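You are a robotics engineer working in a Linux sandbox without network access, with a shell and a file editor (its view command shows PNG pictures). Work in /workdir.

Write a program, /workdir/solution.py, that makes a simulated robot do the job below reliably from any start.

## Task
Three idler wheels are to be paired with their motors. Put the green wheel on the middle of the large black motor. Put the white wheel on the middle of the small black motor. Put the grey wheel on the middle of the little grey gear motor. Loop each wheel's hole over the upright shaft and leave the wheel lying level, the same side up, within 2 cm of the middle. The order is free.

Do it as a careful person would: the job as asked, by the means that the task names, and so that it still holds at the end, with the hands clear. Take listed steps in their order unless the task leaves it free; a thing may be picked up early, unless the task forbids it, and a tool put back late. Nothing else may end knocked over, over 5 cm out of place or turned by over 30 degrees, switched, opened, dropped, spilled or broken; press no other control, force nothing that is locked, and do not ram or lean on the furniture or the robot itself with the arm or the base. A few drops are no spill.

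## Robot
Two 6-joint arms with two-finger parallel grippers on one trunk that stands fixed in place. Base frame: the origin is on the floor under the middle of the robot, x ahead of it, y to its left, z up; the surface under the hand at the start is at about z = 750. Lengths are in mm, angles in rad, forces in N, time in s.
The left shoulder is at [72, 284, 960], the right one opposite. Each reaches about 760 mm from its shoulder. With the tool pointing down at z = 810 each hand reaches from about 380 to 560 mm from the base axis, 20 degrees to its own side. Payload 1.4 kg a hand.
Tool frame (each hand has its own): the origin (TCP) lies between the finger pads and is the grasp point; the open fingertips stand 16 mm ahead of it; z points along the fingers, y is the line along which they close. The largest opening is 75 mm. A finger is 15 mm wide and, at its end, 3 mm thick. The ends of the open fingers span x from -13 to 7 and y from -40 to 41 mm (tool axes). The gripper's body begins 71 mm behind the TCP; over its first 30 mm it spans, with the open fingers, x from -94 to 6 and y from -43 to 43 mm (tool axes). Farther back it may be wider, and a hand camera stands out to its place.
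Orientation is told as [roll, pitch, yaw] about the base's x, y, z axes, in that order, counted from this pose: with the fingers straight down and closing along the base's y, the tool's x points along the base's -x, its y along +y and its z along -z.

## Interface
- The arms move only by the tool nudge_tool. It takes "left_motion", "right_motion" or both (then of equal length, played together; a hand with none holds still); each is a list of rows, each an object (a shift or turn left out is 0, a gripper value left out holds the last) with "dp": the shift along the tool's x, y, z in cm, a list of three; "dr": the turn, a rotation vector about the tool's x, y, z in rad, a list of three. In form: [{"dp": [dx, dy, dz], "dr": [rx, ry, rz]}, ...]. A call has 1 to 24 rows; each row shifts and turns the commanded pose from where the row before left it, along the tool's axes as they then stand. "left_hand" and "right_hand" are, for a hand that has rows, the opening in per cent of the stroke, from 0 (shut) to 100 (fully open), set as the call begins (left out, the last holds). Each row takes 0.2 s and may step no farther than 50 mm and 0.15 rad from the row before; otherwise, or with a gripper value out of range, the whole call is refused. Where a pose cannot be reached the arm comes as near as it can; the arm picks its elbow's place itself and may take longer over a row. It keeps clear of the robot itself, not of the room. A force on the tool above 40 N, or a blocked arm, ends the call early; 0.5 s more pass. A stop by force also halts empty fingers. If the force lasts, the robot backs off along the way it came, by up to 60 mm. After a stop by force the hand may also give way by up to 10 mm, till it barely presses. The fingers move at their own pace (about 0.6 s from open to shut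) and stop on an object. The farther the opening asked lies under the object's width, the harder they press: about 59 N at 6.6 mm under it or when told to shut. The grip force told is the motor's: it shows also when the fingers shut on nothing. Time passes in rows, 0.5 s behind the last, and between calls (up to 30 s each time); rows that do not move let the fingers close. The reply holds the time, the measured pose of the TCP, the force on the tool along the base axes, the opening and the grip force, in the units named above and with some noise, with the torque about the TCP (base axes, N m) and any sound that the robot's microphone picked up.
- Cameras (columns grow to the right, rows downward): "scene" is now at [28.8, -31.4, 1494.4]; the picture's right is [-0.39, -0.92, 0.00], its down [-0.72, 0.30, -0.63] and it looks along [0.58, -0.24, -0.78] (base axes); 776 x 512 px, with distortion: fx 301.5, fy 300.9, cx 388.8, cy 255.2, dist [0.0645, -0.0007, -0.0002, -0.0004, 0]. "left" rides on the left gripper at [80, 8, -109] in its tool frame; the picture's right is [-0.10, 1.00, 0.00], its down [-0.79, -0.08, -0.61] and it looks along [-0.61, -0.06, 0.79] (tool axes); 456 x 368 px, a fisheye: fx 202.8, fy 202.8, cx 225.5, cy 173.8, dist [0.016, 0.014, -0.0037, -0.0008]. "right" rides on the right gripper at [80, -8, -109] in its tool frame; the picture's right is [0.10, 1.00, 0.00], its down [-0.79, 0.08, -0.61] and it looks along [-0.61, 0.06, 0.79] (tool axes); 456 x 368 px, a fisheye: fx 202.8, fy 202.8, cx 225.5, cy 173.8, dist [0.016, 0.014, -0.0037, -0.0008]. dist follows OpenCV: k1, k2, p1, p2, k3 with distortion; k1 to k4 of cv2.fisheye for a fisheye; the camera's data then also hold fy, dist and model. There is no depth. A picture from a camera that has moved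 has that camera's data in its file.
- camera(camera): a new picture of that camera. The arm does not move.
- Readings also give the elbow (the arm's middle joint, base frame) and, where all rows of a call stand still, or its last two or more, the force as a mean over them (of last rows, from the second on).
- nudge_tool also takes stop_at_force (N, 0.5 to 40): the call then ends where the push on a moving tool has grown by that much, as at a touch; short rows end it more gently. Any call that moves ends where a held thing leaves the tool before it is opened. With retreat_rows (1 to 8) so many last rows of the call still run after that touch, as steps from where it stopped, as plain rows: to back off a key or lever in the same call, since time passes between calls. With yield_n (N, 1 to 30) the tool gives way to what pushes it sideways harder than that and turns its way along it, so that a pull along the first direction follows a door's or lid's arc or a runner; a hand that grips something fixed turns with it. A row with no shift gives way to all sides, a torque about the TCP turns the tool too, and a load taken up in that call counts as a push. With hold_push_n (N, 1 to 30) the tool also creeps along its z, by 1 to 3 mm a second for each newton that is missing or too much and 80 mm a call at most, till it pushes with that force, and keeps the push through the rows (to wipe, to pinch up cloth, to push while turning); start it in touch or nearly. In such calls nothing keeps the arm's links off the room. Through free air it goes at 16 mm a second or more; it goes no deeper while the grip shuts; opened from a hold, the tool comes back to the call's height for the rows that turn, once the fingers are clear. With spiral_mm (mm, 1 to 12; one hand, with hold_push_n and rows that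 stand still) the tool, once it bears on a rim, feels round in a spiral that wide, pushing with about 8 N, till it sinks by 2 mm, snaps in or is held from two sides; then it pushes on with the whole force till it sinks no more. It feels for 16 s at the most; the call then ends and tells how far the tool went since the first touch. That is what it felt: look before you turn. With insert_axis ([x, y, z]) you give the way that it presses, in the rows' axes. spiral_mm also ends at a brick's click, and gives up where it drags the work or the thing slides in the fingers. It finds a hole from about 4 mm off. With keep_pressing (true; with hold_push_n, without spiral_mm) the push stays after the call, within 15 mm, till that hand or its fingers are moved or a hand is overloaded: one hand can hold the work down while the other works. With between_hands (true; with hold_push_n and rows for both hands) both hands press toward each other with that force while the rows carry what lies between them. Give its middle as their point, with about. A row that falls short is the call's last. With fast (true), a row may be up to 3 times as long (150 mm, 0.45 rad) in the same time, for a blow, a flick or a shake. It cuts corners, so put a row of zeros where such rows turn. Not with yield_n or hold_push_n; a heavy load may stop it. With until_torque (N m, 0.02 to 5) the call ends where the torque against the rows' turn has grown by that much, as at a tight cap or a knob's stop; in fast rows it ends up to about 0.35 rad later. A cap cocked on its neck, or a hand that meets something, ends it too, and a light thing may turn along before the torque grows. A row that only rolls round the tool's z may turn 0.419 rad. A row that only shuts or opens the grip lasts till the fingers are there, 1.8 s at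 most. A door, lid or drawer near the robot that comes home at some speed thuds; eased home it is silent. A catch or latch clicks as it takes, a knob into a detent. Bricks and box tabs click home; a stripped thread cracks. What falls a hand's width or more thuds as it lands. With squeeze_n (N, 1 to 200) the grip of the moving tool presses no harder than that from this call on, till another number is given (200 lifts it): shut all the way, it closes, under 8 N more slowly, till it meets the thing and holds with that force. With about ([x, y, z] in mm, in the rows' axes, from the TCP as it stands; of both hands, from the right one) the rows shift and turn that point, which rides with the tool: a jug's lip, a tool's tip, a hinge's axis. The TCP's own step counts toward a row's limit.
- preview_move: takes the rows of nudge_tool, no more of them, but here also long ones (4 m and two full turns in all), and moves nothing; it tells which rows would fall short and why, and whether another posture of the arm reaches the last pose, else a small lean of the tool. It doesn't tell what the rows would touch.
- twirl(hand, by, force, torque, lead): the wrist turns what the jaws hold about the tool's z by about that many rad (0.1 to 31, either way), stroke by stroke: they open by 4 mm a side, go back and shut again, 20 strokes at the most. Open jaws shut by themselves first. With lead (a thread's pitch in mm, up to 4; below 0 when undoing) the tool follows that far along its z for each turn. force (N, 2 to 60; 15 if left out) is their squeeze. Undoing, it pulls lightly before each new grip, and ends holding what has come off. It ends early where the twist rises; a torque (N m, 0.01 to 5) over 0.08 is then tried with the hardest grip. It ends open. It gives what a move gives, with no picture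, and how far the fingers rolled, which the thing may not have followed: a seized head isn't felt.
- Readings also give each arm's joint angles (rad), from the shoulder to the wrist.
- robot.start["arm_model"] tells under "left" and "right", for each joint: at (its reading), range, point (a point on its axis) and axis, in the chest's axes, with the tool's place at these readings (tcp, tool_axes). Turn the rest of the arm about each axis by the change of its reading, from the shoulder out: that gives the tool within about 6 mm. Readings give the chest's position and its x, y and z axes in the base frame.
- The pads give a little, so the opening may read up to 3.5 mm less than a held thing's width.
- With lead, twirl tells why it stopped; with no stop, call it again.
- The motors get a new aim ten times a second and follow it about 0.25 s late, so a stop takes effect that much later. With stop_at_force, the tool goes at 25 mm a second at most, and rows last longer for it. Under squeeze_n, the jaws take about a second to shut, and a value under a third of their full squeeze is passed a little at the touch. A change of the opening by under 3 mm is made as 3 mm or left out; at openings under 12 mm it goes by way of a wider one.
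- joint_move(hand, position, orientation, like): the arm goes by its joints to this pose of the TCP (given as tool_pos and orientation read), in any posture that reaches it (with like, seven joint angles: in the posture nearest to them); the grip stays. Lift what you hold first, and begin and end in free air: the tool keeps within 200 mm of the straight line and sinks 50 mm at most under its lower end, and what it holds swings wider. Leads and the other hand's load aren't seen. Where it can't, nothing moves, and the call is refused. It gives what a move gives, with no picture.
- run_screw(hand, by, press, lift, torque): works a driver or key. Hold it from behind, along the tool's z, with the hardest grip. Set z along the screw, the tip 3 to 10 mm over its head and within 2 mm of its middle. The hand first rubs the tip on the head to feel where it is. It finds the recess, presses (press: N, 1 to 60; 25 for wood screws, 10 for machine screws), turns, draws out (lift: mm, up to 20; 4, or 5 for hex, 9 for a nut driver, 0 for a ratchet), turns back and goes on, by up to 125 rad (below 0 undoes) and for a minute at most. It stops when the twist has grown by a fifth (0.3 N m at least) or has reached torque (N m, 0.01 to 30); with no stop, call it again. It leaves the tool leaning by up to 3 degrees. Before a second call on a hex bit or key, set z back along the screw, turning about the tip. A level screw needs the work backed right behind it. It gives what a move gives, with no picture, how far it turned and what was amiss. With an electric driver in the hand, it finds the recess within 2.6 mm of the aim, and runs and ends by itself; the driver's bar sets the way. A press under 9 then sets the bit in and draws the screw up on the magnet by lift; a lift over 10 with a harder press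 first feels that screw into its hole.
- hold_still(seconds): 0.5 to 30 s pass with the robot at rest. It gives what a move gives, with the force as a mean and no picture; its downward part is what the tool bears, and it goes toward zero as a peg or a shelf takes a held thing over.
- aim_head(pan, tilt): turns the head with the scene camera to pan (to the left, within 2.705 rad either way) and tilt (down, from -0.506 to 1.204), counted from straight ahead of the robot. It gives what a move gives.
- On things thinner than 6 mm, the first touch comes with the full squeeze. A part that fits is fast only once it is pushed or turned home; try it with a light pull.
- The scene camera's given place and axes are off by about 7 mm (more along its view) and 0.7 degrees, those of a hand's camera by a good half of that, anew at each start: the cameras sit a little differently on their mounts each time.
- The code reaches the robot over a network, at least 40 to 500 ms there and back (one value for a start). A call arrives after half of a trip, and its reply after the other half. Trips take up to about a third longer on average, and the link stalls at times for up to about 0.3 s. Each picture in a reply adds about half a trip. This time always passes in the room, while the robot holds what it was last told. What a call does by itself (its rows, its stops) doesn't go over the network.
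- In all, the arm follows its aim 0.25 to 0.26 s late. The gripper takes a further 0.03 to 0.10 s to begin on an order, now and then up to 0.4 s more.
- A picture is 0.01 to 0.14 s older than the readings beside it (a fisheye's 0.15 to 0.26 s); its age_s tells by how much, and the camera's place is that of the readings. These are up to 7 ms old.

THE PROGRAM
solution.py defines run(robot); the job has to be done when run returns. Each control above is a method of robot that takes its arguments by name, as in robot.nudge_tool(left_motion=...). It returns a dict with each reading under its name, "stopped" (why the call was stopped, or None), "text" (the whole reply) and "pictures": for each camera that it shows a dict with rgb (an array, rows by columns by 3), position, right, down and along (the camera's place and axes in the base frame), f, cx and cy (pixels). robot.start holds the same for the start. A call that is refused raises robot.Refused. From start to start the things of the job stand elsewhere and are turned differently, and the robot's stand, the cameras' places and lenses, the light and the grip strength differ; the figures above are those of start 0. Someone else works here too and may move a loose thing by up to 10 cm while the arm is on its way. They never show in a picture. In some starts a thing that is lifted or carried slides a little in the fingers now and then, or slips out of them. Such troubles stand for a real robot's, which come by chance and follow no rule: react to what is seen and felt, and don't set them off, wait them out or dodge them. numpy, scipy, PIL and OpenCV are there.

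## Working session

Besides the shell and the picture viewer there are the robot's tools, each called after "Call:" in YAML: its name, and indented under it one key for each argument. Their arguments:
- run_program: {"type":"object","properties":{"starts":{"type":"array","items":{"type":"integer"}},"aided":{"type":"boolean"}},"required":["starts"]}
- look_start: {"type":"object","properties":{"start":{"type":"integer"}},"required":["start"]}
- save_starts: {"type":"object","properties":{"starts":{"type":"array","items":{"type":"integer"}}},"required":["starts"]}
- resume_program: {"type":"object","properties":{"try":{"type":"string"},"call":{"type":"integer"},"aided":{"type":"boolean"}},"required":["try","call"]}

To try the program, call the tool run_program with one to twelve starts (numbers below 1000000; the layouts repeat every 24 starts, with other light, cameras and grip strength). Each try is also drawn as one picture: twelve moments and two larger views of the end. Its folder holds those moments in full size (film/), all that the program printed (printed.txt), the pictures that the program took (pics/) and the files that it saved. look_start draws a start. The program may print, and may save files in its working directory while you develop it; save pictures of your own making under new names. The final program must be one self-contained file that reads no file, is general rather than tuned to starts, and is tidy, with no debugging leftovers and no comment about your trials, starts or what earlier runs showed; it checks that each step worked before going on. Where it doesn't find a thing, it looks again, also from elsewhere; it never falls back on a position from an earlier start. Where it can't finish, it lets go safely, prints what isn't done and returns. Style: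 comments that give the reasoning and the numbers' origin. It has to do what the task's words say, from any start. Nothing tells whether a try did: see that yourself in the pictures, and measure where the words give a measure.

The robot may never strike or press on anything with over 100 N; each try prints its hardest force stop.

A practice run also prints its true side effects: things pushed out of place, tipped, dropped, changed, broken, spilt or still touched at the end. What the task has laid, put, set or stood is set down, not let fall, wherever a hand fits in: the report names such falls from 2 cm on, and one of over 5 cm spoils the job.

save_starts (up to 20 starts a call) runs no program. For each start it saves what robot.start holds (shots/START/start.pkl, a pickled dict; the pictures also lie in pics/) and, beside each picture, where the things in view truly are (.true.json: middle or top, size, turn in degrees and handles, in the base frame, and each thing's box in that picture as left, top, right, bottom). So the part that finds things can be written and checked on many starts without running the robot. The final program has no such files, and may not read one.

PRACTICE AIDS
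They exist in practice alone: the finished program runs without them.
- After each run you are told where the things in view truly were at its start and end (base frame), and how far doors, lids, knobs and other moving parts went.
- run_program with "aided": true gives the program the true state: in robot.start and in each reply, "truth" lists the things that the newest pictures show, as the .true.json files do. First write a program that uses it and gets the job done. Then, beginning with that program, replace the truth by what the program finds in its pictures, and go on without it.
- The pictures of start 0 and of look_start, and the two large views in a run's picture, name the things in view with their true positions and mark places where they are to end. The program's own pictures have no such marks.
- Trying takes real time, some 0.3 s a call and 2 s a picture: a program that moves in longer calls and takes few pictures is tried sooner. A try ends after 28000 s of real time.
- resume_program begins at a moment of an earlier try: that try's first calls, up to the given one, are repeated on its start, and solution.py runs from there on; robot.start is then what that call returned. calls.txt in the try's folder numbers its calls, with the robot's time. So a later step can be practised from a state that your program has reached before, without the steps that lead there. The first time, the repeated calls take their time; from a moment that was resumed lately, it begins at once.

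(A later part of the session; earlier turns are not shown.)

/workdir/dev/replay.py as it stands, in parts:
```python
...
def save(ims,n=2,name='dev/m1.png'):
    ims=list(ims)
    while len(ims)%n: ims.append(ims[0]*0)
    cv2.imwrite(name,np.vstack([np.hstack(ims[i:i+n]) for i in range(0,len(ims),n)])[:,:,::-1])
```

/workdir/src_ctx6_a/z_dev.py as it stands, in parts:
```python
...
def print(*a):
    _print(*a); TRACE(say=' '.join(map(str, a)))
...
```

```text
truly, at the start (base frame, mm): green idler wheel middle [609.0, -34.0, 756.0], turned -102.0 degrees; large stepper motor middle [399.0, -129.0, 775.0], turned 53.0 degrees; white idler wheel middle [385.0, 292.0, 756.0], turned 32.0 degrees; small stepper motor marked x middle [691.0, -3.0, 770.0], turned -26.0 degrees; grey idler wheel middle [581.0, 367.0, 756.0], turned -26.0 degrees; small gear motor middle [603.0, 180.0, 763.0], turned -29.0 degrees; tight bore of the white idler wheel middle [385.0, 292.0, 758.0], slid to 0.0 (shut 0.0, open 5.0); black cable clip middle [384.0, 82.0, 755.0], turned 63.0 degrees; boom signal wire middle [585.0, -433.0, 980.0]; boom upper link middle [562.0, -539.0, 987.0], turned to -0.0 degrees (shut 0.0, open 20.0); boom forearm middle [567.0, -508.0, 1056.0], turned to 0.0 degrees (shut 0.0, open 25.0); boom servo wire middle [597.0, -438.0, 966.0]; brown prototype board middle [400.0, 23.0, 752.0], turned 59.0 degrees; boom video cable middle [631.0, -444.0, 980.0]; gear motor shaft middle [604.0, 182.0, 783.0], turned to 0.0 degrees (shut 0.0, open 360.0); boom turntable middle [607.0, -449.0, 852.0], turned to -0.0 degrees (shut 0.0, open 20.0)
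truly, at the end (base frame, mm): green idler wheel middle [396.0, -133.0, 807.0], turned -102.0 degrees; large stepper motor middle [399.0, -129.0, 775.0], turned 53.0 degrees; white idler wheel middle [690.0, 2.0, 796.0], turned -26.0 degrees; small stepper motor marked x middle [691.0, -3.0, 770.0], turned -26.0 degrees; grey idler wheel middle [607.0, 182.0, 779.0], turned -46.0 degrees; small gear motor middle [605.0, 180.0, 763.0], turned -29.0 degrees; boom upper link middle [562.0, -539.0, 987.0], turned to -0.0 degrees (shut 0.0, open 20.0); boom forearm middle [567.0, -508.0, 1056.0], turned to 0.0 degrees (shut 0.0, open 25.0); boom signal wire middle [585.0, -433.0, 980.0]; water bottle middle [360.0, -800.0, 854.0], turned 90.0 degrees; boom servo wire middle [597.0, -438.0, 966.0]; boom turntable middle [607.0, -449.0, 852.0], turned to -0.0 degrees (shut 0.0, open 20.0); large stepper motor shaft middle [396.0, -133.0, 809.0], turned to 0.0 degrees (shut 0.0, open 360.0); tight bore of the green idler wheel middle [396.0, -133.0, 809.0], slid to 0.0 (shut 0.0, open 5.0); boom video cable middle [631.0, -444.0, 980.0]; black base cable middle [598.0, -535.0, 781.0]
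truly, parts that move: tight bore of the white idler wheel slides from 0 (shut) to 5 (open) mm: 0 at the start, 0 to 0 on the way, 0 at the end; boom upper link turns from 0 (shut) to 20 (open) degrees: -0 at the start, -0 to -0 on the way, -0 at the end; boom forearm turns from 0 (shut) to 25 (open) degrees: 0 at the start, 0 to 0 on the way, 0 at the end; gear motor shaft turns from 0 (shut) to 360 (open) degrees: 0 at the start, 0 to 0 on the way, 0 at the end; boom turntable turns from 0 (shut) to 20 (open) degrees: -0 at the start, -0 to -0 on the way, -0 at the end; large stepper motor shaft turns from 0 (shut) to 360 (open) degrees: 0 at the start, 0 to 0 on the way, 0 at the end; camera head turns from 0 (shut) to 40 (open) degrees: 0 at the start, 0 to 0 on the way, 0 at the end; lens focus ring turns from 0 (shut) to 120 (open) degrees: 0 at the start, 0 to 0 on the way, 0 at the end
The green wheel lies on the large motor.
Setback: the white wheel is not where it just was.
The white wheel lies on the small motor.
The grey wheel lies on the gear motor.

start 228: the program ran to its end; ended at 237 s after 181 calls; force stops 0; side effects: none; picture: runs/026_start228/film.png
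truly, at the start (base frame, mm): green idler wheel middle [524.0, -244.0, 756.0], turned -161.0 degrees; large stepper motor middle [399.0, -362.0, 775.0], turned -17.0 degrees; white idler wheel middle [368.0, 49.0, 756.0], turned 36.0 degrees; small stepper motor marked x middle [740.0, -133.0, 770.0], turned -64.0 degrees; grey idler wheel middle [472.0, 81.0, 756.0], turned 142.0 degrees; small gear motor middle [589.0, -29.0, 763.0], turned 99.0 degrees; bottle cap middle [360.0, -700.0, 966.0], turned 90.0 degrees; water bottle middle [360.0, -700.0, 854.0], turned 90.0 degrees; tight bore of the white idler wheel middle [368.0, 49.0, 758.0], slid to 0.0 (shut 0.0, open 5.0); large stepper motor shaft middle [395.0, -361.0, 809.0], turned to 0.0 degrees (shut 0.0, open 360.0); boom upper link middle [562.0, -439.0, 987.0], turned to -0.0 degrees (shut 0.0, open 20.0); black cable clip middle [384.0, -128.0, 755.0], turned 63.0 degrees; boom forearm middle [567.0, -408.0, 1056.0], turned to 0.0 degrees (shut 0.0, open 25.0); red link wire middle [617.0, -492.0, 822.0]; brown prototype board middle [400.0, -186.0, 752.0], turned 59.0 degrees; yellow motor strap middle [398.0, -262.0, 752.0], turned 63.0 degrees
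truly, at the end (base frame, mm): green idler wheel middle [394.0, -362.0, 807.0], turned -163.0 degrees; large stepper motor middle [399.0, -362.0, 775.0], turned -17.0 degrees; white idler wheel middle [735.0, -129.0, 796.0], turned -10.0 degrees; small stepper motor marked x middle [740.0, -133.0, 770.0], turned -64.0 degrees; grey idler wheel middle [587.0, -30.0, 779.0], turned 111.0 degrees; small gear motor middle [589.0, -29.0, 763.0], turned 99.0 degrees; bottle cap middle [360.0, -700.0, 966.0], turned 90.0 degrees; large stepper motor shaft middle [395.0, -361.0, 809.0], turned to -0.0 degrees (shut 0.0, open 360.0); water bottle middle [360.0, -700.0, 854.0], turned 90.0 degrees; boom upper link middle [562.0, -439.0, 987.0], turned to -0.0 degrees (shut 0.0, open 20.0); yellow motor strap middle [398.0, -262.0, 752.0], turned 63.0 degrees; boom forearm middle [567.0, -408.0, 1056.0], turned to 0.0 degrees (shut 0.0, open 25.0); boom signal wire middle [585.0, -333.0, 980.0]; brown prototype board middle [400.0, -186.0, 752.0], turned 59.0 degrees; boom servo wire middle [597.0, -338.0, 966.0]; boom turntable middle [607.0, -349.0, 852.0], turned to -0.0 degrees (shut 0.0, open 20.0)
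truly, parts that move: tight bore of the white idler wheel slides from 0 (shut) to 5 (open) mm: 0 at the start, 0 to 0 on the way, 0 at the end; large stepper motor shaft turns from 0 (shut) to 360 (open) degrees: 0 at the start, 0 to 0 on the way, -0 at the end; boom upper link turns from 0 (shut) to 20 (open) degrees: -0 at the start, -0 to -0 on the way, -0 at the end; boom forearm turns from 0 (shut) to 25 (open) degrees: 0 at the start, 0 to 0 on the way, 0 at the end; boom turntable turns from 0 (shut) to 20 (open) degrees: -0 at the start, -0 to -0 on the way, -0 at the end; gear motor shaft turns from 0 (shut) to 360 (open) degrees: 0 at the start, 0 to 0 on the way, -0 at the end; tight bore of the green idler wheel slides from 0 (shut) to 5 (open) mm: 0 at the start, 0 to 0 on the way, 0 at the end; tight bore of the grey idler wheel slides from 0 (shut) to 5 (open) mm: 0 at the start, 0 to 0 on the way, 0 at the end
The green wheel lies on the large motor.
The grey wheel lies on the gear motor.
The white wheel lies on the small motor.

start 229: the program ran to its end; ended at 245 s after 198 calls; force stops 0; side effects: none; picture: runs/026_start229/film.png
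truly, at the start (base frame, mm): green idler wheel middle [428.0, 58.0, 756.0], turned -28.0 degrees; large stepper motor middle [265.0, -149.0, 775.0], turned -177.0 degrees; white idler wheel middle [278.0, 283.0, 756.0], turned 60.0 degrees; small stepper motor marked x middle [594.0, 181.0, 770.0], turned 31.0 degrees; grey idler wheel middle [451.0, 258.0, 756.0], turned 83.0 degrees; small gear motor middle [665.0, 238.0, 763.0], turned -170.0 degrees; large stepper motor shaft middle [269.0, -149.0, 809.0], turned to 0.0 degrees (shut 0.0, open 360.0); tight bore of the white idler wheel middle [278.0, 283.0, 758.0], slid to 0.0 (shut 0.0, open 5.0); yellow motor strap middle [348.0, -24.0, 752.0], turned 63.0 degrees; brown prototype board middle [350.0, 52.0, 752.0], turned 59.0 degrees; black cable clip middle [334.0, 110.0, 755.0], turned 63.0 degrees; boom signal wire middle [535.0, -333.0, 980.0]; press lever middle [616.0, 530.0, 1031.0], turned to -0.0 degrees (shut 0.0, open 125.0); boom servo wire middle [547.0, -338.0, 966.0]; gear motor shaft middle [666.0, 236.0, 783.0], turned to 0.0 degrees (shut 0.0, open 360.0); boom video cable middle [581.0, -344.0, 980.0]
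truly, at the end (base frame, mm): green idler wheel middle [269.0, -146.0, 807.0], turned -88.0 degrees; large stepper motor middle [265.0, -149.0, 775.0], turned -177.0 degrees; white idler wheel middle [587.0, 178.0, 796.0], turned 109.0 degrees; small stepper motor marked x middle [594.0, 181.0, 770.0], turned 31.0 degrees; grey idler wheel middle [668.0, 237.0, 779.0], turned 99.0 degrees; small gear motor middle [667.0, 238.0, 763.0], turned -170.0 degrees; water bottle middle [310.0, -700.0, 854.0], turned 90.0 degrees; boom upper link middle [512.0, -439.0, 987.0], turned to -0.0 degrees (shut 0.0, open 20.0); boom forearm middle [517.0, -408.0, 1056.0], turned to 0.0 degrees (shut 0.0, open 25.0); boom signal wire middle [535.0, -333.0, 980.0]; large stepper motor shaft middle [269.0, -149.0, 809.0], turned to 0.0 degrees (shut 0.0, open 360.0); tight bore of the green idler wheel middle [269.0, -146.0, 809.0], slid to 0.0 (shut 0.0, open 5.0); boom servo wire middle [547.0, -338.0, 966.0]; boom turntable middle [557.0, -349.0, 852.0], turned to -0.0 degrees (shut 0.0, open 20.0); boom video cable middle [581.0, -344.0, 980.0]; red link wire middle [567.0, -492.0, 822.0]
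truly, parts that move: large stepper motor shaft turns from 0 (shut) to 360 (open) degrees: 0 at the start, 0 to 0 on the way, 0 at the end; tight bore of the white idler wheel slides from 0 (shut) to 5 (open) mm: 0 at the start, 0 to 0 on the way, 0 at the end; press lever turns from 0 (shut) to 125 (open) degrees: -0 at the start, -0 to -0 on the way, -0 at the end; gear motor shaft turns from 0 (shut) to 360 (open) degrees: 0 at the start, 0 to 0 on the way, 0 at the end; camera head turns from 0 (shut) to 40 (open) degrees: 0 at the start, 0 to 0 on the way, 0 at the end; boom turntable turns from 0 (shut) to 20 (open) degrees: -0 at the start, -0 to -0 on the way, -0 at the end; boom upper link turns from 0 (shut) to 20 (open) degrees: -0 at the start, -0 to -0 on the way, -0 at the end; boom forearm turns from 0 (shut) to 25 (open) degrees: 0 at the start, 0 to 0 on the way, 0 at the end
The green wheel lies on the large motor.
The white wheel lies on the small motor.
The grey wheel lies on the gear motor.

start 230: the program ran to its end; ended at 241 s after 169 calls; force stops 0; side effects: none; picture: runs/026_start230/film.png
truly, at the start (base frame, mm): green idler wheel middle [614.0, -263.0, 756.0], turned -139.0 degrees; large stepper motor middle [348.0, -209.0, 775.0], turned -98.0 degrees; white idler wheel middle [338.0, 19.0, 756.0], turned -169.0 degrees; small stepper motor marked x middle [576.0, 30.0, 770.0], turned -8.0 degrees; grey idler wheel middle [609.0, 125.0, 756.0], turned -114.0 degrees; small gear motor middle [491.0, 43.0, 763.0], turned 11.0 degrees; boom upper link middle [512.0, -489.0, 987.0], turned to -0.0 degrees (shut 0.0, open 20.0); bottle cap middle [310.0, -750.0, 966.0], turned 90.0 degrees; boom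 forearm middle [517.0, -458.0, 1056.0], turned to 0.0 degrees (shut 0.0, open 25.0); black cable clip middle [405.0, -54.0, 755.0], turned 63.0 degrees; water bottle middle [310.0, -750.0, 854.0], turned 90.0 degrees; boom signal wire middle [535.0, -383.0, 980.0]; boom servo wire middle [547.0, -388.0, 966.0]; large stepper motor shaft middle [349.0, -205.0, 809.0], turned to 0.0 degrees (shut 0.0, open 360.0); brown prototype board middle [420.0, -112.0, 752.0], turned 59.0 degrees; boom turntable middle [557.0, -399.0, 852.0], turned to -0.0 degrees (shut 0.0, open 20.0)
truly, at the end (base frame, mm): green idler wheel middle [349.0, -203.0, 807.0], turned -68.0 degrees; large stepper motor middle [348.0, -209.0, 775.0], turned -98.0 degrees; white idler wheel middle [572.0, 31.0, 796.0], turned 161.0 degrees; small stepper motor marked x middle [576.0, 30.0, 770.0], turned -8.0 degrees; grey idler wheel middle [490.0, 44.0, 779.0], turned -129.0 degrees; small gear motor middle [490.0, 43.0, 763.0], turned 11.0 degrees; bottle cap middle [310.0, -750.0, 966.0], turned 90.0 degrees; boom upper link middle [512.0, -489.0, 987.0], turned to -0.0 degrees (shut 0.0, open 20.0); boom forearm middle [517.0, -458.0, 1056.0], turned to 0.0 degrees (shut 0.0, open 25.0); water bottle middle [310.0, -750.0, 854.0], turned 90.0 degrees; large stepper motor shaft middle [349.0, -205.0, 809.0], turned to 0.0 degrees (shut 0.0, open 360.0); tight bore of the green idler wheel middle [349.0, -203.0, 809.0], slid to 0.0 (shut 0.0, open 5.0); boom signal wire middle [535.0, -383.0, 980.0]; boom servo wire middle [547.0, -388.0, 966.0]; boom turntable middle [557.0, -399.0, 852.0], turned to -0.0 degrees (shut 0.0, open 20.0); boom video cable middle [581.0, -394.0, 980.0]
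truly, parts that move: boom upper link turns from 0 (shut) to 20 (open) degrees: -0 at the start, -0 to -0 on the way, -0 at the end; boom forearm turns from 0 (shut) to 25 (open) degrees: 0 at the start, 0 to 0 on the way, 0 at the end; large stepper motor shaft turns from 0 (shut) to 360 (open) degrees: 0 at the start, 0 to 0 on the way, 0 at the end; boom turntable turns from 0 (shut) to 20 (open) degrees: -0 at the start, -0 to -0 on the way, -0 at the end; press ram slides from 0 (shut) to 34 (open) mm: 0 at the start, 0 to 0 on the way, 0 at the end; shaft of the small stepper motor marked x turns from 0 (shut) to 360 (open) degrees: -0 at the start, -0 to -0 on the way, -0 at the end; gear motor shaft turns from 0 (shut) to 360 (open) degrees: 0 at the start, 0 to 0 on the way, 0 at the end; tight bore of the grey idler wheel slides from 0 (shut) to 5 (open) mm: 0 at the start, 0 to 0 on the way, 0 at the end
The grey wheel lies on the gear motor.
The white wheel lies on the small motor.
The green wheel lies on the large motor.

start 231: the program ran to its end; ended at 286 s after 215 calls; force stops 0; side effects: none; picture: runs/026_start231/film.png
truly, at the start (base frame, mm): green idler wheel middle [553.0, -107.0, 756.0], turned 118.0 degrees; large stepper motor middle [424.0, -255.0, 775.0], turned -44.0 degrees; white idler wheel middle [405.0, 181.0, 756.0], turned 67.0 degrees; small stepper motor marked x middle [689.0, 30.0, 770.0], turned 95.0 degrees; grey idler wheel middle [570.0, 282.0, 756.0], turned 118.0 degrees; small gear motor middle [632.0, 156.0, 763.0], turned -104.0 degrees; black cable clip middle [384.0, -20.0, 755.0], turned 63.0 degrees; large stepper motor shaft middle [421.0, -252.0, 809.0], turned to 0.0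 degrees (shut 0.0, open 360.0); boom upper link middle [562.0, -539.0, 987.0], turned to -0.0 degrees (shut 0.0, open 20.0); brown prototype board middle [400.0, -79.0, 752.0], turned 59.0 degrees; boom signal wire middle [585.0, -433.0, 980.0]; boom forearm middle [567.0, -508.0, 1056.0], turned to 0.0 degrees (shut 0.0, open 25.0); boom servo wire middle [597.0, -438.0, 966.0]; boom turntable middle [607.0, -449.0, 852.0], turned to -0.0 degrees (shut 0.0, open 20.0); boom video cable middle [631.0, -444.0, 980.0]; yellow motor strap middle [398.0, -154.0, 752.0], turned 63.0 degrees
truly, at the end (base frame, mm): green idler wheel middle [421.0, -253.0, 807.0], turned 105.0 degrees; large stepper motor middle [424.0, -255.0, 775.0], turned -43.0 degrees; white idler wheel middle [693.0, 27.0, 796.0], turned 61.0 degrees; small stepper motor marked x middle [689.0, 30.0, 770.0], turned 95.0 degrees; grey idler wheel middle [639.0, 154.0, 779.0], turned 106.0 degrees; small gear motor middle [636.0, 155.0, 763.0], turned -104.0 degrees; large stepper motor shaft middle [421.0, -252.0, 809.0], turned to -0.0 degrees (shut 0.0, open 360.0); boom upper link middle [562.0, -539.0, 987.0], turned to -0.0 degrees (shut 0.0, open 20.0); boom forearm middle [567.0, -508.0, 1056.0], turned to 0.0 degrees (shut 0.0, open 25.0); boom signal wire middle [585.0, -433.0, 980.0]; boom servo wire middle [597.0, -438.0, 966.0]; water bottle middle [360.0, -800.0, 854.0], turned 90.0 degrees; boom turntable middle [607.0, -449.0, 852.0], turned to -0.0 degrees (shut 0.0, open 20.0); boom video cable middle [631.0, -444.0, 980.0]; yellow motor strap middle [398.0, -154.0, 752.0], turned 63.0 degrees
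truly, parts that move: large stepper motor shaft turns from 0 (shut) to 360 (open) degrees: 0 at the start, 0 to 0 on the way, -0 at the end; boom upper link turns from 0 (shut) to 20 (open) degrees: -0 at the start, -0 to -0 on the way, -0 at the end; boom forearm turns from 0 (shut) to 25 (open) degrees: 0 at the start, 0 to 0 on the way, 0 at the end; boom turntable turns from 0 (shut) to 20 (open) degrees: -0 at the start, -0 to -0 on the way, -0 at the end; camera head turns from 0 (shut) to 40 (open) degrees: 0 at the start, 0 to 0 on the way, 0 at the end; lens focus ring turns from 0 (shut) to 120 (open) degrees: 0 at the start, 0 to 0 on the way, 0 at the end; tight bore of the green idler wheel slides from 0 (shut) to 5 (open) mm: 0 at the start, 0 to 0 on the way, 0 at the end; tight bore of the white idler wheel slides from 0 (shut) to 5 (open) mm: 0 at the start, 0 to 0 on the way, 0 at the end
The green wheel lies on the large motor.
The grey wheel lies on the gear motor.
The white wheel lies on the small motor.

start 232: the program ran to its end; ended at 287 s after 258 calls; force stops 0; side effects: none; picture: runs/026_start232/film.png
truly, at the start (base frame, mm): green idler wheel middle [416.0, -204.0, 756.0], turned 3.0 degrees; large stepper motor middle [268.0, -122.0, 775.0], turned 129.0 degrees; white idler wheel middle [309.0, 15.0, 756.0], turned -6.0 degrees; small stepper motor marked x middle [544.0, -180.0, 770.0], turned 121.0 degrees; grey idler wheel middle [403.0, 243.0, 756.0], turned 130.0 degrees; small gear motor middle [645.0, 104.0, 763.0], turned 30.0 degrees; large stepper motor shaft middle [271.0, -126.0, 809.0], turned to 0.0 degrees (shut 0.0, open 360.0); yellow motor strap middle [348.0, -191.0, 752.0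], turned 63.0 degrees; tight bore of the green idler wheel middle [416.0, -204.0, 758.0], slid to 0.0 (shut 0.0, open 5.0); brown prototype board middle [350.0, -115.0, 752.0], turned 59.0 degrees; black cable clip middle [334.0, -57.0, 755.0], turned 63.0 degrees; tight bore of the white idler wheel middle [309.0, 15.0, 758.0], slid to 0.0 (shut 0.0, open 5.0); tight bore of the grey idler wheel middle [403.0, 243.0, 758.0], slid to 0.0 (shut 0.0, open 5.0); boom signal wire middle [535.0, -433.0, 980.0]; boom servo wire middle [547.0, -438.0, 966.0]; camera head middle [643.0, -364.0, 1034.0], turned to 0.0 degrees (shut 0.0, open 40.0)
truly, at the end (base frame, mm): green idler wheel middle [272.0, -125.0, 807.0], turned -23.0 degrees; large stepper motor middle [268.0, -122.0, 775.0], turned 129.0 degrees; white idler wheel middle [543.0, -185.0, 796.0], turned -59.0 degrees; small stepper motor marked x middle [544.0, -180.0, 770.0], turned 121.0 degrees; grey idler wheel middle [649.0, 103.0, 779.0], turned 120.0 degrees; small gear motor middle [649.0, 102.0, 763.0], turned 28.0 degrees; boom upper link middle [512.0, -539.0, 987.0], turned to -0.0 degrees (shut 0.0, open 20.0); boom forearm middle [517.0, -508.0, 1056.0], turned to 0.0 degrees (shut 0.0, open 25.0); boom signal wire middle [535.0, -433.0, 980.0]; boom servo wire middle [547.0, -438.0, 966.0]; water bottle middle [310.0, -800.0, 854.0], turned 90.0 degrees; boom turntable middle [557.0, -449.0, 852.0], turned to -0.0 degrees (shut 0.0, open 20.0); boom video cable middle [581.0, -444.0, 980.0]; yellow motor strap middle [348.0, -191.0, 752.0], turned 63.0 degrees; large stepper motor shaft middle [271.0, -126.0, 809.0], turned to 0.0 degrees (shut 0.0, open 360.0); tight bore of the green idler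 wheel middle [272.0, -125.0, 809.0], slid to 0.0 (shut 0.0, open 5.0)
truly, parts that move: large stepper motor shaft turns from 0 (shut) to 360 (open) degrees: 0 at the start, 0 to 0 on the way, 0 at the end; tight bore of the green idler wheel slides from 0 (shut) to 5 (open) mm: 0 at the start, 0 to 0 on the way, 0 at the end; tight bore of the white idler wheel slides from 0 (shut) to 5 (open) mm: 0 at the start, 0 to 0 on the way, 0 at the end; tight bore of the grey idler wheel slides from 0 (shut) to 5 (open) mm: 0 at the start, 0 to 0 on the way, 0 at the end; camera head turns from 0 (shut) to 40 (open) degrees: 0 at the start, 0 to 0 on the way, 0 at the end; boom upper link turns from 0 (shut) to 20 (open) degrees: -0 at the start, -0 to -0 on the way, -0 at the end; boom forearm turns from 0 (shut) to 25 (open) degrees: 0 at the start, 0 to 0 on the way, 0 at the end; boom turntable turns from 0 (shut) to 20 (open) degrees: -0 at the start, -0 to -0 on the way, -0 at the end
Setback: the green wheel is not where it just was.
The green wheel lies on the large motor.
The grey wheel lies on the gear motor.
The white wheel lies on the small motor.

start 233: the program ran to its end; ended at 252 s after 214 calls; force stops 0; side effects: none; picture: runs/026_start233/film.png
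truly, at the start (base frame, mm): green idler wheel middle [555.0, -325.0, 756.0], turned -85.0 degrees; large stepper motor middle [380.0, -389.0, 775.0], turned -42.0 degrees; white idler wheel middle [455.0, -71.0, 756.0], turned -91.0 degrees; small stepper motor marked x middle [563.0, -184.0, 770.0], turned -26.0 degrees; grey idler wheel middle [422.0, 47.0, 756.0], turned -21.0 degrees; small gear motor middle [628.0, 37.0, 763.0], turned -63.0 degrees; bottle cap middle [310.0, -800.0, 966.0], turned 90.0 degrees; water bottle middle [310.0, -800.0, 854.0], turned 90.0 degrees; black cable clip middle [334.0, -168.0, 755.0], turned 63.0 degrees; boom upper link middle [512.0, -539.0, 987.0], turned to -0.0 degrees (shut 0.0, open 20.0); large stepper motor shaft middle [377.0, -386.0, 809.0], turned to 0.0 degrees (shut 0.0, open 360.0); boom forearm middle [517.0, -508.0, 1056.0], turned to 0.0 degrees (shut 0.0, open 25.0); brown prototype board middle [350.0, -226.0, 752.0], turned 59.0 degrees; boom signal wire middle [535.0, -433.0, 980.0]; boom servo wire middle [547.0, -438.0, 966.0]; red link wire middle [567.0, -592.0, 822.0]
truly, at the end (base frame, mm): green idler wheel middle [377.0, -387.0, 807.0], turned -54.0 degrees; large stepper motor middle [380.0, -389.0, 775.0], turned -42.0 degrees; white idler wheel middle [560.0, -182.0, 796.0], turned -120.0 degrees; small stepper motor marked x middle [563.0, -184.0, 770.0], turned -26.0 degrees; grey idler wheel middle [630.0, 37.0, 779.0], turned -11.0 degrees; small gear motor middle [628.0, 37.0, 763.0], turned -63.0 degrees; tight bore of the green idler wheel middle [377.0, -387.0, 809.0], slid to 0.0 (shut 0.0, open 5.0); large stepper motor shaft middle [377.0, -386.0, 809.0], turned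 to -0.0 degrees (shut 0.0, open 360.0); yellow motor strap middle [348.0, -302.0, 752.0], turned 63.0 degrees; boom upper link middle [512.0, -539.0, 987.0], turned to -0.0 degrees (shut 0.0, open 20.0); boom forearm middle [517.0, -508.0, 1056.0], turned to 0.0 degrees (shut 0.0, open 25.0); boom signal wire middle [535.0, -433.0, 980.0]; boom servo wire middle [547.0, -438.0, 966.0]; brown prototype board middle [350.0, -226.0, 752.0], turned 59.0 degrees; boom turntable middle [557.0, -449.0, 852.0], turned to -0.0 degrees (shut 0.0, open 20.0); water bottle middle [310.0, -800.0, 854.0], turned 90.0 degrees
truly, parts that move: boom upper link turns from 0 (shut) to 20 (open) degrees: -0 at the start, -0 to -0 on the way, -0 at the end; large stepper motor shaft turns from 0 (shut) to 360 (open) degrees: 0 at the start, 0 to 0 on the way, -0 at the end; boom forearm turns from 0 (shut) to 25 (open) degrees: 0 at the start, 0 to 0 on the way, 0 at the end; boom turntable turns from 0 (shut) to 20 (open) degrees: -0 at the start, -0 to -0 on the way, -0 at the end; gear motor shaft turns from 0 (shut) to 360 (open) degrees: 0 at the start, 0 to 0 on the way, 0 at the end; camera head turns from 0 (shut) to 40 (open) degrees: 0 at the start, 0 to 0 on the way, 0 at the end; lens focus ring turns from 0 (shut) to 120 (open) degrees: 0 at the start, 0 to 0 on the way, 0 at the end; tight bore of the white idler wheel slides from 0 (shut) to 5 (open) mm: 0 at the start, 0 to 0 on the way, 0 at the end
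Setback: the white wheel is not where it just was.
The white wheel lies on the small motor.
The grey wheel lies on the gear motor.
The green wheel lies on the large motor.

start 234: the program ran to its end; ended at 205 s after 176 calls; force stops 0; side effects: none; picture: runs/026_start234/film.png
truly, at the start (base frame, mm): green idler wheel middle [611.0, -6.0, 756.0], turned -125.0 degrees; large stepper motor middle [416.0, -147.0, 775.0], turned -72.0 degrees; white idler wheel middle [378.0, 145.0, 756.0], turned 74.0 degrees; small stepper motor marked x middle [722.0, 68.0, 770.0], turned 2.0 degrees; grey idler wheel middle [355.0, 279.0, 756.0], turned 176.0 degrees; small gear motor middle [709.0, 177.0, 763.0], turned -86.0 degrees; tight bore of the grey idler wheel middle [355.0, 279.0, 758.0], slid to 0.0 (shut 0.0, open 5.0); tight bore of the white idler wheel middle [378.0, 145.0, 758.0], slid to 0.0 (shut 0.0, open 5.0); black cable clip middle [384.0, 72.0, 755.0], turned 63.0 degrees; boom upper link middle [562.0, -489.0, 987.0], turned to -0.0 degrees (shut 0.0, open 20.0); brown prototype board middle [400.0, 14.0, 752.0], turned 59.0 degrees; boom forearm middle [567.0, -458.0, 1056.0], turned to 0.0 degrees (shut 0.0, open 25.0); boom signal wire middle [585.0, -383.0, 980.0]; boom servo wire middle [597.0, -388.0, 966.0]; bottle cap middle [360.0, -750.0, 966.0], turned 90.0 degrees; boom turntable middle [607.0, -399.0, 852.0], turned to -0.0 degrees (shut 0.0, open 20.0)
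truly, at the end (base frame, mm): green idler wheel middle [415.0, -142.0, 807.0], turned -128.0 degrees; large stepper motor middle [416.0, -147.0, 775.0], turned -72.0 degrees; white idler wheel middle [719.0, 69.0, 796.0], turned 94.0 degrees; small stepper motor marked x middle [722.0, 68.0, 770.0], turned 2.0 degrees; grey idler wheel middle [713.0, 178.0, 779.0], turned -177.0 degrees; small gear motor middle [711.0, 178.0, 763.0], turned -85.0 degrees; bottle cap middle [360.0, -750.0, 966.0], turned 90.0 degrees; water bottle middle [360.0, -750.0, 854.0], turned 90.0 degrees; boom upper link middle [562.0, -489.0, 987.0], turned to -0.0 degrees (shut 0.0, open 20.0); boom forearm middle [567.0, -458.0, 1056.0], turned to 0.0 degrees (shut 0.0, open 25.0); boom signal wire middle [585.0, -383.0, 980.0]; boom servo wire middle [597.0, -388.0, 966.0]; large stepper motor shaft middle [415.0, -143.0, 809.0], turned to -0.0 degrees (shut 0.0, open 360.0); tight bore of the green idler wheel middle [415.0, -142.0, 809.0], slid to 0.0 (shut 0.0, open 5.0); boom turntable middle [607.0, -399.0, 852.0], turned to -0.0 degrees (shut 0.0, open 20.0); boom video cable middle [631.0, -394.0, 980.0]
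truly, parts that move: tight bore of the grey idler wheel slides from 0 (shut) to 5 (open) mm: 0 at the start, 0 to 0 on the way, 0 at the end; tight bore of the white idler wheel slides from 0 (shut) to 5 (open) mm: 0 at the start, 0 to 0 on the way, 0 at the end; boom upper link turns from 0 (shut) to 20 (open) degrees: -0 at the start, -0 to -0 on the way, -0 at the end; boom forearm turns from 0 (shut) to 25 (open) degrees: 0 at the start, 0 to 0 on the way, 0 at the end; boom turntable turns from 0 (shut) to 20 (open) degrees: -0 at the start, -0 to -0 on the way, -0 at the end; large stepper motor shaft turns from 0 (shut) to 360 (open) degrees: 0 at the start, 0 to 0 on the way, -0 at the end; lens focus ring turns from 0 (shut) to 120 (open) degrees: 0 at the start, 0 to 0 on the way, 0 at the end; camera head turns from 0 (shut) to 40 (open) degrees: 0 at the start, 0 to 0 on the way, 0 at the end
The green wheel lies on the large motor.
The grey wheel lies on the gear motor.
The white wheel lies on the small motor.

start 235: the program ran to its end; ended at 231 s after 192 calls; force stops 0; side effects: none; picture: runs/026_start235/film.png
truly, at the start (base frame, mm): green idler wheel middle [552.0, 133.0, 756.0], turned 38.0 degrees; large stepper motor middle [356.0, -34.0, 775.0], turned -166.0 degrees; white idler wheel middle [345.0, 258.0, 756.0], turned 73.0 degrees; small stepper motor marked x middle [531.0, 258.0, 770.0], turned 113.0 degrees; grey idler wheel middle [432.0, 361.0, 756.0], turned -68.0 degrees; small gear motor middle [622.0, 271.0, 763.0], turned 4.0 degrees; large stepper motor shaft middle [360.0, -33.0, 809.0], turned to 0.0 degrees (shut 0.0, open 360.0); yellow motor strap middle [348.0, 44.0, 752.0],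 turned 63.0 degrees; black cable clip middle [334.0, 179.0, 755.0], turned 63.0 degrees; brown prototype board middle [350.0, 120.0, 752.0], turned 59.0 degrees; boom signal wire middle [535.0, -333.0, 980.0]; press lever middle [616.0, 530.0, 1031.0], turned to -0.0 degrees (shut 0.0, open 125.0); boom servo wire middle [547.0, -338.0, 966.0]
truly, at the end (base frame, mm): green idler wheel middle [359.0, -33.0, 807.0], turned -5.0 degrees; large stepper motor middle [356.0, -34.0, 775.0], turned -166.0 degrees; white idler wheel middle [531.0, 255.0, 796.0], turned 76.0 degrees; small stepper motor marked x middle [531.0, 258.0, 770.0], turned 113.0 degrees; grey idler wheel middle [623.0, 273.0, 779.0], turned -38.0 degrees; small gear motor middle [622.0, 271.0, 763.0], turned 4.0 degrees; water bottle middle [310.0, -700.0, 854.0], turned 90.0 degrees; boom upper link middle [512.0, -439.0, 987.0], turned to -0.0 degrees (shut 0.0, open 20.0); boom forearm middle [517.0, -408.0, 1056.0], turned to 0.0 degrees (shut 0.0, open 25.0); boom signal wire middle [535.0, -333.0, 980.0]; boom servo wire middle [547.0, -338.0, 966.0]; black cable clip middle [334.0, 179.0, 755.0], turned 63.0 degrees; boom turntable middle [557.0, -349.0, 852.0], turned to -0.0 degrees (shut 0.0, open 20.0); red link wire middle [567.0, -492.0, 822.0]; black base cable middle [548.0, -435.0, 781.0]; boom video cable middle [581.0, -344.0, 980.0]
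truly, parts that move: large stepper motor shaft turns from 0 (shut) to 360 (open) degrees: 0 at the start, 0 to 0 on the way, 0 at the end; press lever turns from 0 (shut) to 125 (open) degrees: -0 at the start, -0 to -0 on the way, -0 at the end; boom turntable turns from 0 (shut) to 20 (open) degrees: -0 at the start, -0 to -0 on the way, -0 at the end; boom upper link turns from 0 (shut) to 20 (open) degrees: -0 at the start, -0 to -0 on the way, -0 at the end; boom forearm turns from 0 (shut) to 25 (open) degrees: 0 at the start, 0 to 0 on the way, 0 at the end; tight bore of the white idler wheel slides from 0 (shut) to 5 (open) mm: 0 at the start, 0 to 0 on the way, 0 at the end; tight bore of the grey idler wheel slides from 0 (shut) to 5 (open) mm: 0 at the start, 0 to 0 on the way, 0 at the end; shaft of the small stepper motor marked x turns from 0 (shut) to 360 (open) degrees: 0 at the start, 0 to 0 on the way, 0 at the end
The white wheel lies on the small motor.
The green wheel lies on the large motor.
The grey wheel lies on the gear motor.
```

```bash
cd /workdir && cat > dev/setb.py <<'E'
import sys, glob, os
from PIL import Image, ImageDraw
# a broken-off pick: a first look, a head picture, few hand pictures, then a new survey
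rows=[]
for run in sys.argv[1:]:
    pics=[p for p in sorted(glob.glob(run+'/pics/*.png')) if not os.path.basename(p).startswith('000')]
    num=lambda p:int(os.path.basename(p)[:3])
    sv=[i for i,p in enumerate(pics) if 'scene' in p and (i==0 or num(p)-num(pics[i-1])>3)]
    for a,b in zip(sv,sv[1:]):
        if b-a<12:
            hand=[p for p in pics[a:b] if 'scene' not in p]
            if len(hand)>=2: rows.append([hand[-2],hand[-1],pics[a],pics[b]]); print(run,[os.path.basename(p) for p in pics[a:b+1]])
W,H=342,276
im=Image.new('RGB',(W*4,H*len(rows))); d=ImageDraw.Draw(im)
for j,r in enumerate(rows):
    for i,p in enumerate(r):
        q=Image.open(p).convert('RGB')
        if 'scene' in p: q=q.crop((230,150,560,416))
        im.paste(q.resize((W,H),Image.LANCZOS),(i*W,j*H)); d.text((i*W+4,j*H+4),p.split('/')[1][4:]+' '+os.path.basename(p),fill='blue' if 'scene' in p else 'yellow')
im.save('dev/v_setbacks2.png')
E
python3 dev/setb.py runs/026*
```

```text
runs/026_start225 ['007_scene.png', '014_right.png', '015_scene.png', '017_right.png', '030_scene.png']
runs/026_start226 ['008_scene.png', '015_left.png', '016_scene.png', '019_left.png', '031_scene.png']
runs/026_start227 ['072_scene.png', '079_left.png', '080_scene.png', '082_left.png', '091_scene.png']
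runs/026_start232 ['006_scene.png', '012_right.png', '013_scene.png', '015_right.png', '026_scene.png']
runs/026_start233 ['012_scene.png', '019_right.png', '020_scene.png', '022_right.png', '025_right.png', '037_scene.png']
```

View /workdir/dev/v_setbacks2.png

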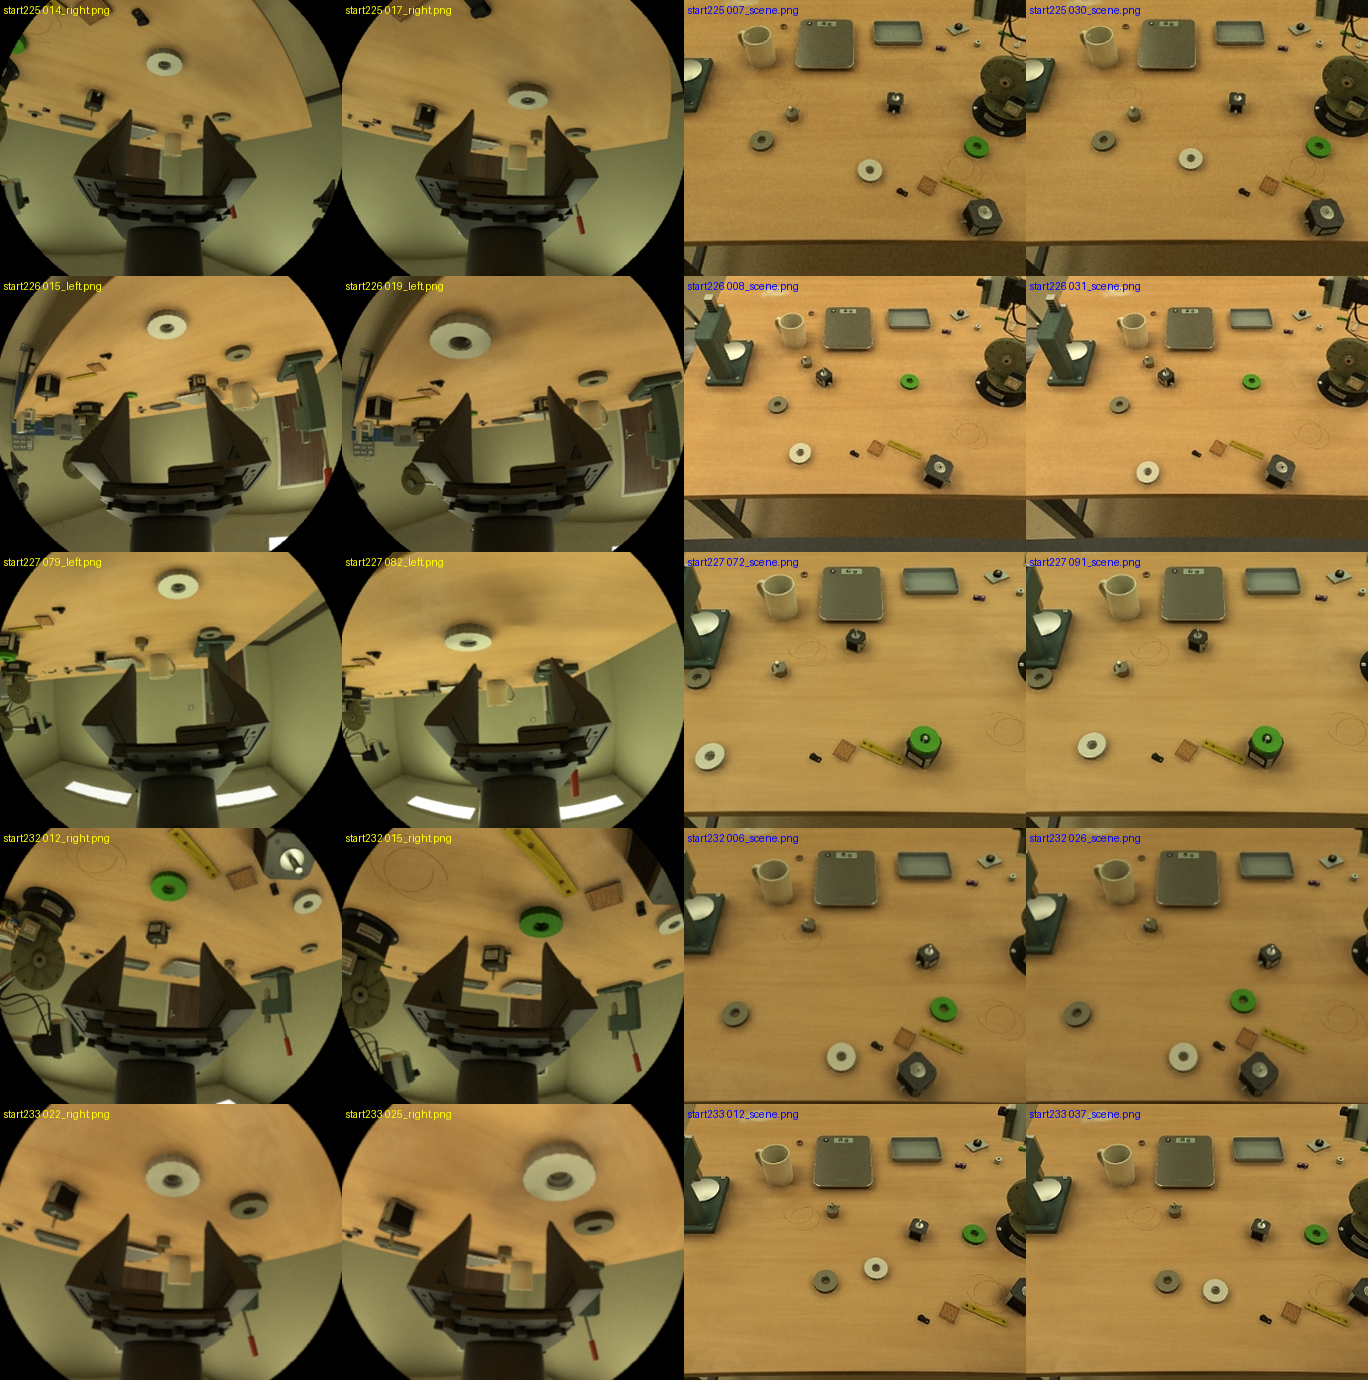

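Call:
run_program:
  starts: [236,237,238,239,240,241,242,243,244,245,246,247]

```text
start 236: the program ran to its end; ended at 261 s after 192 calls; force stops 0; side effects: none; picture: runs/027_start236/film.png
truly, at the start (base frame, mm): green idler wheel middle [444.0, -243.0, 756.0], turned -41.0 degrees; large stepper motor middle [374.0, -407.0, 775.0], turned -96.0 degrees; white idler wheel middle [294.0, -115.0, 756.0], turned 46.0 degrees; small stepper motor marked x middle [543.0, -167.0, 770.0], turned -147.0 degrees; grey idler wheel middle [384.0, -93.0, 756.0], turned 120.0 degrees; small gear motor middle [509.0, -67.0, 763.0], turned 20.0 degrees; large stepper motor shaft middle [374.0, -402.0, 809.0], turned to 0.0 degrees (shut 0.0, open 360.0); tight bore of the white idler wheel middle [294.0, -115.0, 758.0], slid to 0.0 (shut 0.0, open 5.0); yellow motor strap middle [344.0, -361.0, 752.0], turned 58.0 degrees; brown prototype board middle [350.0, -287.0, 752.0], turned 59.0 degrees; black cable clip middle [334.0, -229.0, 755.0], turned 63.0 degrees; boom signal wire middle [535.0, -433.0, 980.0]; tight bore of the green idler wheel middle [444.0, -243.0, 758.0], slid to 0.0 (shut 0.0, open 5.0); boom servo wire middle [547.0, -438.0, 966.0]; boom forearm middle [517.0, -508.0, 1056.0], turned to 0.0 degrees (shut 0.0, open 25.0); boom upper link middle [512.0, -539.0, 987.0], turned to -0.0 degrees (shut 0.0, open 20.0)
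truly, at the end (base frame, mm): green idler wheel middle [373.0, -402.0, 807.0], turned -67.0 degrees; large stepper motor middle [374.0, -407.0, 775.0], turned -96.0 degrees; white idler wheel middle [545.0, -165.0, 796.0], turned 2.0 degrees; small stepper motor marked x middle [543.0, -167.0, 770.0], turned -147.0 degrees; grey idler wheel middle [511.0, -65.0, 779.0], turned 114.0 degrees; small gear motor middle [511.0, -67.0, 763.0], turned 20.0 degrees; tight bore of the green idler wheel middle [373.0, -402.0, 809.0], slid to 0.0 (shut 0.0, open 5.0); large stepper motor shaft middle [374.0, -402.0, 809.0], turned to -0.0 degrees (shut 0.0, open 360.0); yellow motor strap middle [344.0, -361.0, 752.0], turned 58.0 degrees; boom upper link middle [512.0, -539.0, 987.0], turned to -0.0 degrees (shut 0.0, open 20.0); brown prototype board middle [350.0, -287.0, 752.0], turned 59.0 degrees; boom forearm middle [517.0, -508.0, 1056.0], turned to 0.0 degrees (shut 0.0, open 25.0); boom signal wire middle [535.0, -433.0, 980.0]; boom servo wire middle [547.0, -438.0, 966.0]; black cable clip middle [334.0, -229.0, 755.0], turned 63.0 degrees; water bottle middle [310.0, -800.0, 854.0], turned 90.0 degrees
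truly, parts that move: large stepper motor shaft turns from 0 (shut) to 360 (open) degrees: 0 at the start, 0 to 0 on the way, -0 at the end; tight bore of the white idler wheel slides from 0 (shut) to 5 (open) mm: 0 at the start, 0 to 0 on the way, 0 at the end; tight bore of the green idler wheel slides from 0 (shut) to 5 (open) mm: 0 at the start, 0 to 0 on the way, 0 at the end; boom forearm turns from 0 (shut) to 25 (open) degrees: 0 at the start, 0 to 0 on the way, 0 at the end; boom upper link turns from 0 (shut) to 20 (open) degrees: -0 at the start, -0 to -0 on the way, -0 at the end; boom turntable turns from 0 (shut) to 20 (open) degrees: -0 at the start, -0 to -0 on the way, -0 at the end; tight bore of the grey idler wheel slides from 0 (shut) to 5 (open) mm: 0 at the start, 0 to 0 on the way, 0 at the end; gear motor shaft turns from 0 (shut) to 360 (open) degrees: 0 at the start, 0 to 0 on the way, -0 at the end
The green wheel lies on the large motor.
The grey wheel lies on the gear motor.
Setback: the white wheel is not where it just was.
The white wheel lies on the small motor.

start 237: the program ran to its end; ended at 233 s after 165 calls; force stops 0; side effects: none; picture: runs/027_start237/film.png
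truly, at the start (base frame, mm): green idler wheel middle [455.0, -109.0, 756.0], turned -172.0 degrees; large stepper motor middle [342.0, -210.0, 775.0], turned 72.0 degrees; white idler wheel middle [479.0, 38.0, 756.0], turned -164.0 degrees; small stepper motor marked x middle [575.0, -115.0, 770.0], turned 72.0 degrees; grey idler wheel middle [364.0, 265.0, 756.0], turned -85.0 degrees; small gear motor middle [591.0, 80.0, 763.0], turned 137.0 degrees; bottle cap middle [360.0, -700.0, 966.0], turned 90.0 degrees; black cable clip middle [351.0, -4.0, 755.0], turned 63.0 degrees; water bottle middle [360.0, -700.0, 854.0], turned 90.0 degrees; brown prototype board middle [366.0, -62.0, 752.0], turned 59.0 degrees; boom upper link middle [562.0, -439.0, 987.0], turned to -0.0 degrees (shut 0.0, open 20.0); boom forearm middle [567.0, -408.0, 1056.0], turned to 0.0 degrees (shut 0.0, open 25.0); large stepper motor shaft middle [341.0, -214.0, 809.0], turned to 0.0 degrees (shut 0.0, open 360.0); yellow motor strap middle [365.0, -138.0, 752.0], turned 63.0 degrees; boom signal wire middle [585.0, -333.0, 980.0]; boom servo wire middle [597.0, -338.0, 966.0]
truly, at the end (base frame, mm): green idler wheel middle [339.0, -214.0, 807.0], turned -166.0 degrees; large stepper motor middle [342.0, -210.0, 775.0], turned 72.0 degrees; white idler wheel middle [572.0, -118.0, 796.0], turned 163.0 degrees; small stepper motor marked x middle [575.0, -115.0, 770.0], turned 72.0 degrees; grey idler wheel middle [590.0, 79.0, 779.0], turned -102.0 degrees; small gear motor middle [591.0, 80.0, 763.0], turned 137.0 degrees; bottle cap middle [360.0, -700.0, 966.0], turned 90.0 degrees; water bottle middle [360.0, -700.0, 854.0], turned 90.0 degrees; tight bore of the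 green idler wheel middle [339.0, -214.0, 809.0], slid to 0.0 (shut 0.0, open 5.0); large stepper motor shaft middle [341.0, -214.0, 809.0], turned to -0.0 degrees (shut 0.0, open 360.0); boom upper link middle [562.0, -439.0, 987.0], turned to -0.0 degrees (shut 0.0, open 20.0); boom forearm middle [567.0, -408.0, 1056.0], turned to 0.0 degrees (shut 0.0, open 25.0); boom signal wire middle [585.0, -333.0, 980.0]; boom servo wire middle [597.0, -338.0, 966.0]; yellow motor strap middle [365.0, -138.0, 752.0], turned 63.0 degrees
truly, parts that move: boom upper link turns from 0 (shut) to 20 (open) degrees: -0 at the start, -0 to -0 on the way, -0 at the end; boom forearm turns from 0 (shut) to 25 (open) degrees: 0 at the start, 0 to 0 on the way, 0 at the end; large stepper motor shaft turns from 0 (shut) to 360 (open) degrees: 0 at the start, 0 to 0 on the way, -0 at the end; boom turntable turns from 0 (shut) to 20 (open) degrees: -0 at the start, -0 to -0 on the way, -0 at the end; tight bore of the grey idler wheel slides from 0 (shut) to 5 (open) mm: 0 at the start, 0 to 0 on the way, 0 at the end; gear motor shaft turns from 0 (shut) to 360 (open) degrees: 0 at the start, 0 to 0 on the way, -0 at the end; tight bore of the white idler wheel slides from 0 (shut) to 5 (open) mm: 0 at the start, 0 to 0 on the way, 0 at the end; shaft of the small stepper motor marked x turns from 0 (shut) to 360 (open) degrees: 0 at the start, 0 to 0 on the way, 0 at the end
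The grey wheel lies on the gear motor.
The white wheel lies on the small motor.
The green wheel lies on the large motor.

start 238: the program ran to its end; ended at 236 s after 187 calls; force stops 0; side effects: none; picture: runs/027_start238/film.png
truly, at the start (base frame, mm): green idler wheel middle [552.0, -118.0, 756.0], turned 113.0 degrees; large stepper motor middle [340.0, -165.0, 775.0], turned -107.0 degrees; white idler wheel middle [362.0, 174.0, 756.0], turned 170.0 degrees; small stepper motor marked x middle [635.0, 93.0, 770.0], turned -62.0 degrees; grey idler wheel middle [472.0, 258.0, 756.0], turned -1.0 degrees; small gear motor middle [589.0, 219.0, 763.0], turned -92.0 degrees; tight bore of the white idler wheel middle [362.0, 174.0, 758.0], slid to 0.0 (shut 0.0, open 5.0); black cable clip middle [334.0, 54.0, 755.0], turned 63.0 degrees; boom upper link middle [512.0, -489.0, 987.0], turned to -0.0 degrees (shut 0.0, open 20.0); boom signal wire middle [535.0, -383.0, 980.0]; boom forearm middle [517.0, -458.0, 1056.0], turned to 0.0 degrees (shut 0.0, open 25.0); boom servo wire middle [547.0, -388.0, 966.0]; brown prototype board middle [350.0, -4.0, 752.0], turned 59.0 degrees; boom turntable middle [557.0, -399.0, 852.0], turned to -0.0 degrees (shut 0.0, open 20.0); gear motor shaft middle [591.0, 219.0, 783.0], turned to 0.0 degrees (shut 0.0, open 360.0); boom video cable middle [581.0, -394.0, 980.0]
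truly, at the end (base frame, mm): green idler wheel middle [340.0, -161.0, 807.0], turned 120.0 degrees; large stepper motor middle [340.0, -165.0, 775.0], turned -107.0 degrees; white idler wheel middle [633.0, 98.0, 796.0], turned 174.0 degrees; small stepper motor marked x middle [635.0, 93.0, 770.0], turned -62.0 degrees; grey idler wheel middle [592.0, 219.0, 779.0], turned -4.0 degrees; small gear motor middle [590.0, 219.0, 763.0], turned -92.0 degrees; water bottle middle [310.0, -750.0, 854.0], turned 90.0 degrees; boom upper link middle [512.0, -489.0, 987.0], turned to -0.0 degrees (shut 0.0, open 20.0); boom forearm middle [517.0, -458.0, 1056.0], turned to 0.0 degrees (shut 0.0, open 25.0); boom signal wire middle [535.0, -383.0, 980.0]; boom servo wire middle [547.0, -388.0, 966.0]; tight bore of the green idler wheel middle [340.0, -161.0, 809.0], slid to 0.0 (shut 0.0, open 5.0); large stepper motor shaft middle [341.0, -160.0, 809.0], turned to -0.0 degrees (shut 0.0, open 360.0); boom turntable middle [557.0, -399.0, 852.0], turned to -0.0 degrees (shut 0.0, open 20.0); boom video cable middle [581.0, -394.0, 980.0]; black base cable middle [548.0, -485.0, 781.0]
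truly, parts that move: tight bore of the white idler wheel slides from 0 (shut) to 5 (open) mm: 0 at the start, 0 to 0 on the way, 0 at the end; boom upper link turns from 0 (shut) to 20 (open) degrees: -0 at the start, -0 to -0 on the way, -0 at the end; boom forearm turns from 0 (shut) to 25 (open) degrees: 0 at the start, 0 to 0 on the way, 0 at the end; boom turntable turns from 0 (shut) to 20 (open) degrees: -0 at the start, -0 to -0 on the way, -0 at the end; gear motor shaft turns from 0 (shut) to 360 (open) degrees: 0 at the start, 0 to 0 on the way, -0 at the end; large stepper motor shaft turns from 0 (shut) to 360 (open) degrees: 0 at the start, 0 to 0 on the way, -0 at the end; camera head turns from 0 (shut) to 40 (open) degrees: 0 at the start, 0 to 0 on the way, 0 at the end; lens focus ring turns from 0 (shut) to 120 (open) degrees: 0 at the start, 0 to 0 on the way, 0 at the end
The green wheel lies on the large motor.
The grey wheel lies on the gear motor.
The white wheel lies on the small motor.

start 239: the program ran to its end; ended at 252 s after 168 calls; force stops 0; side effects: none; picture: runs/027_start239/film.png
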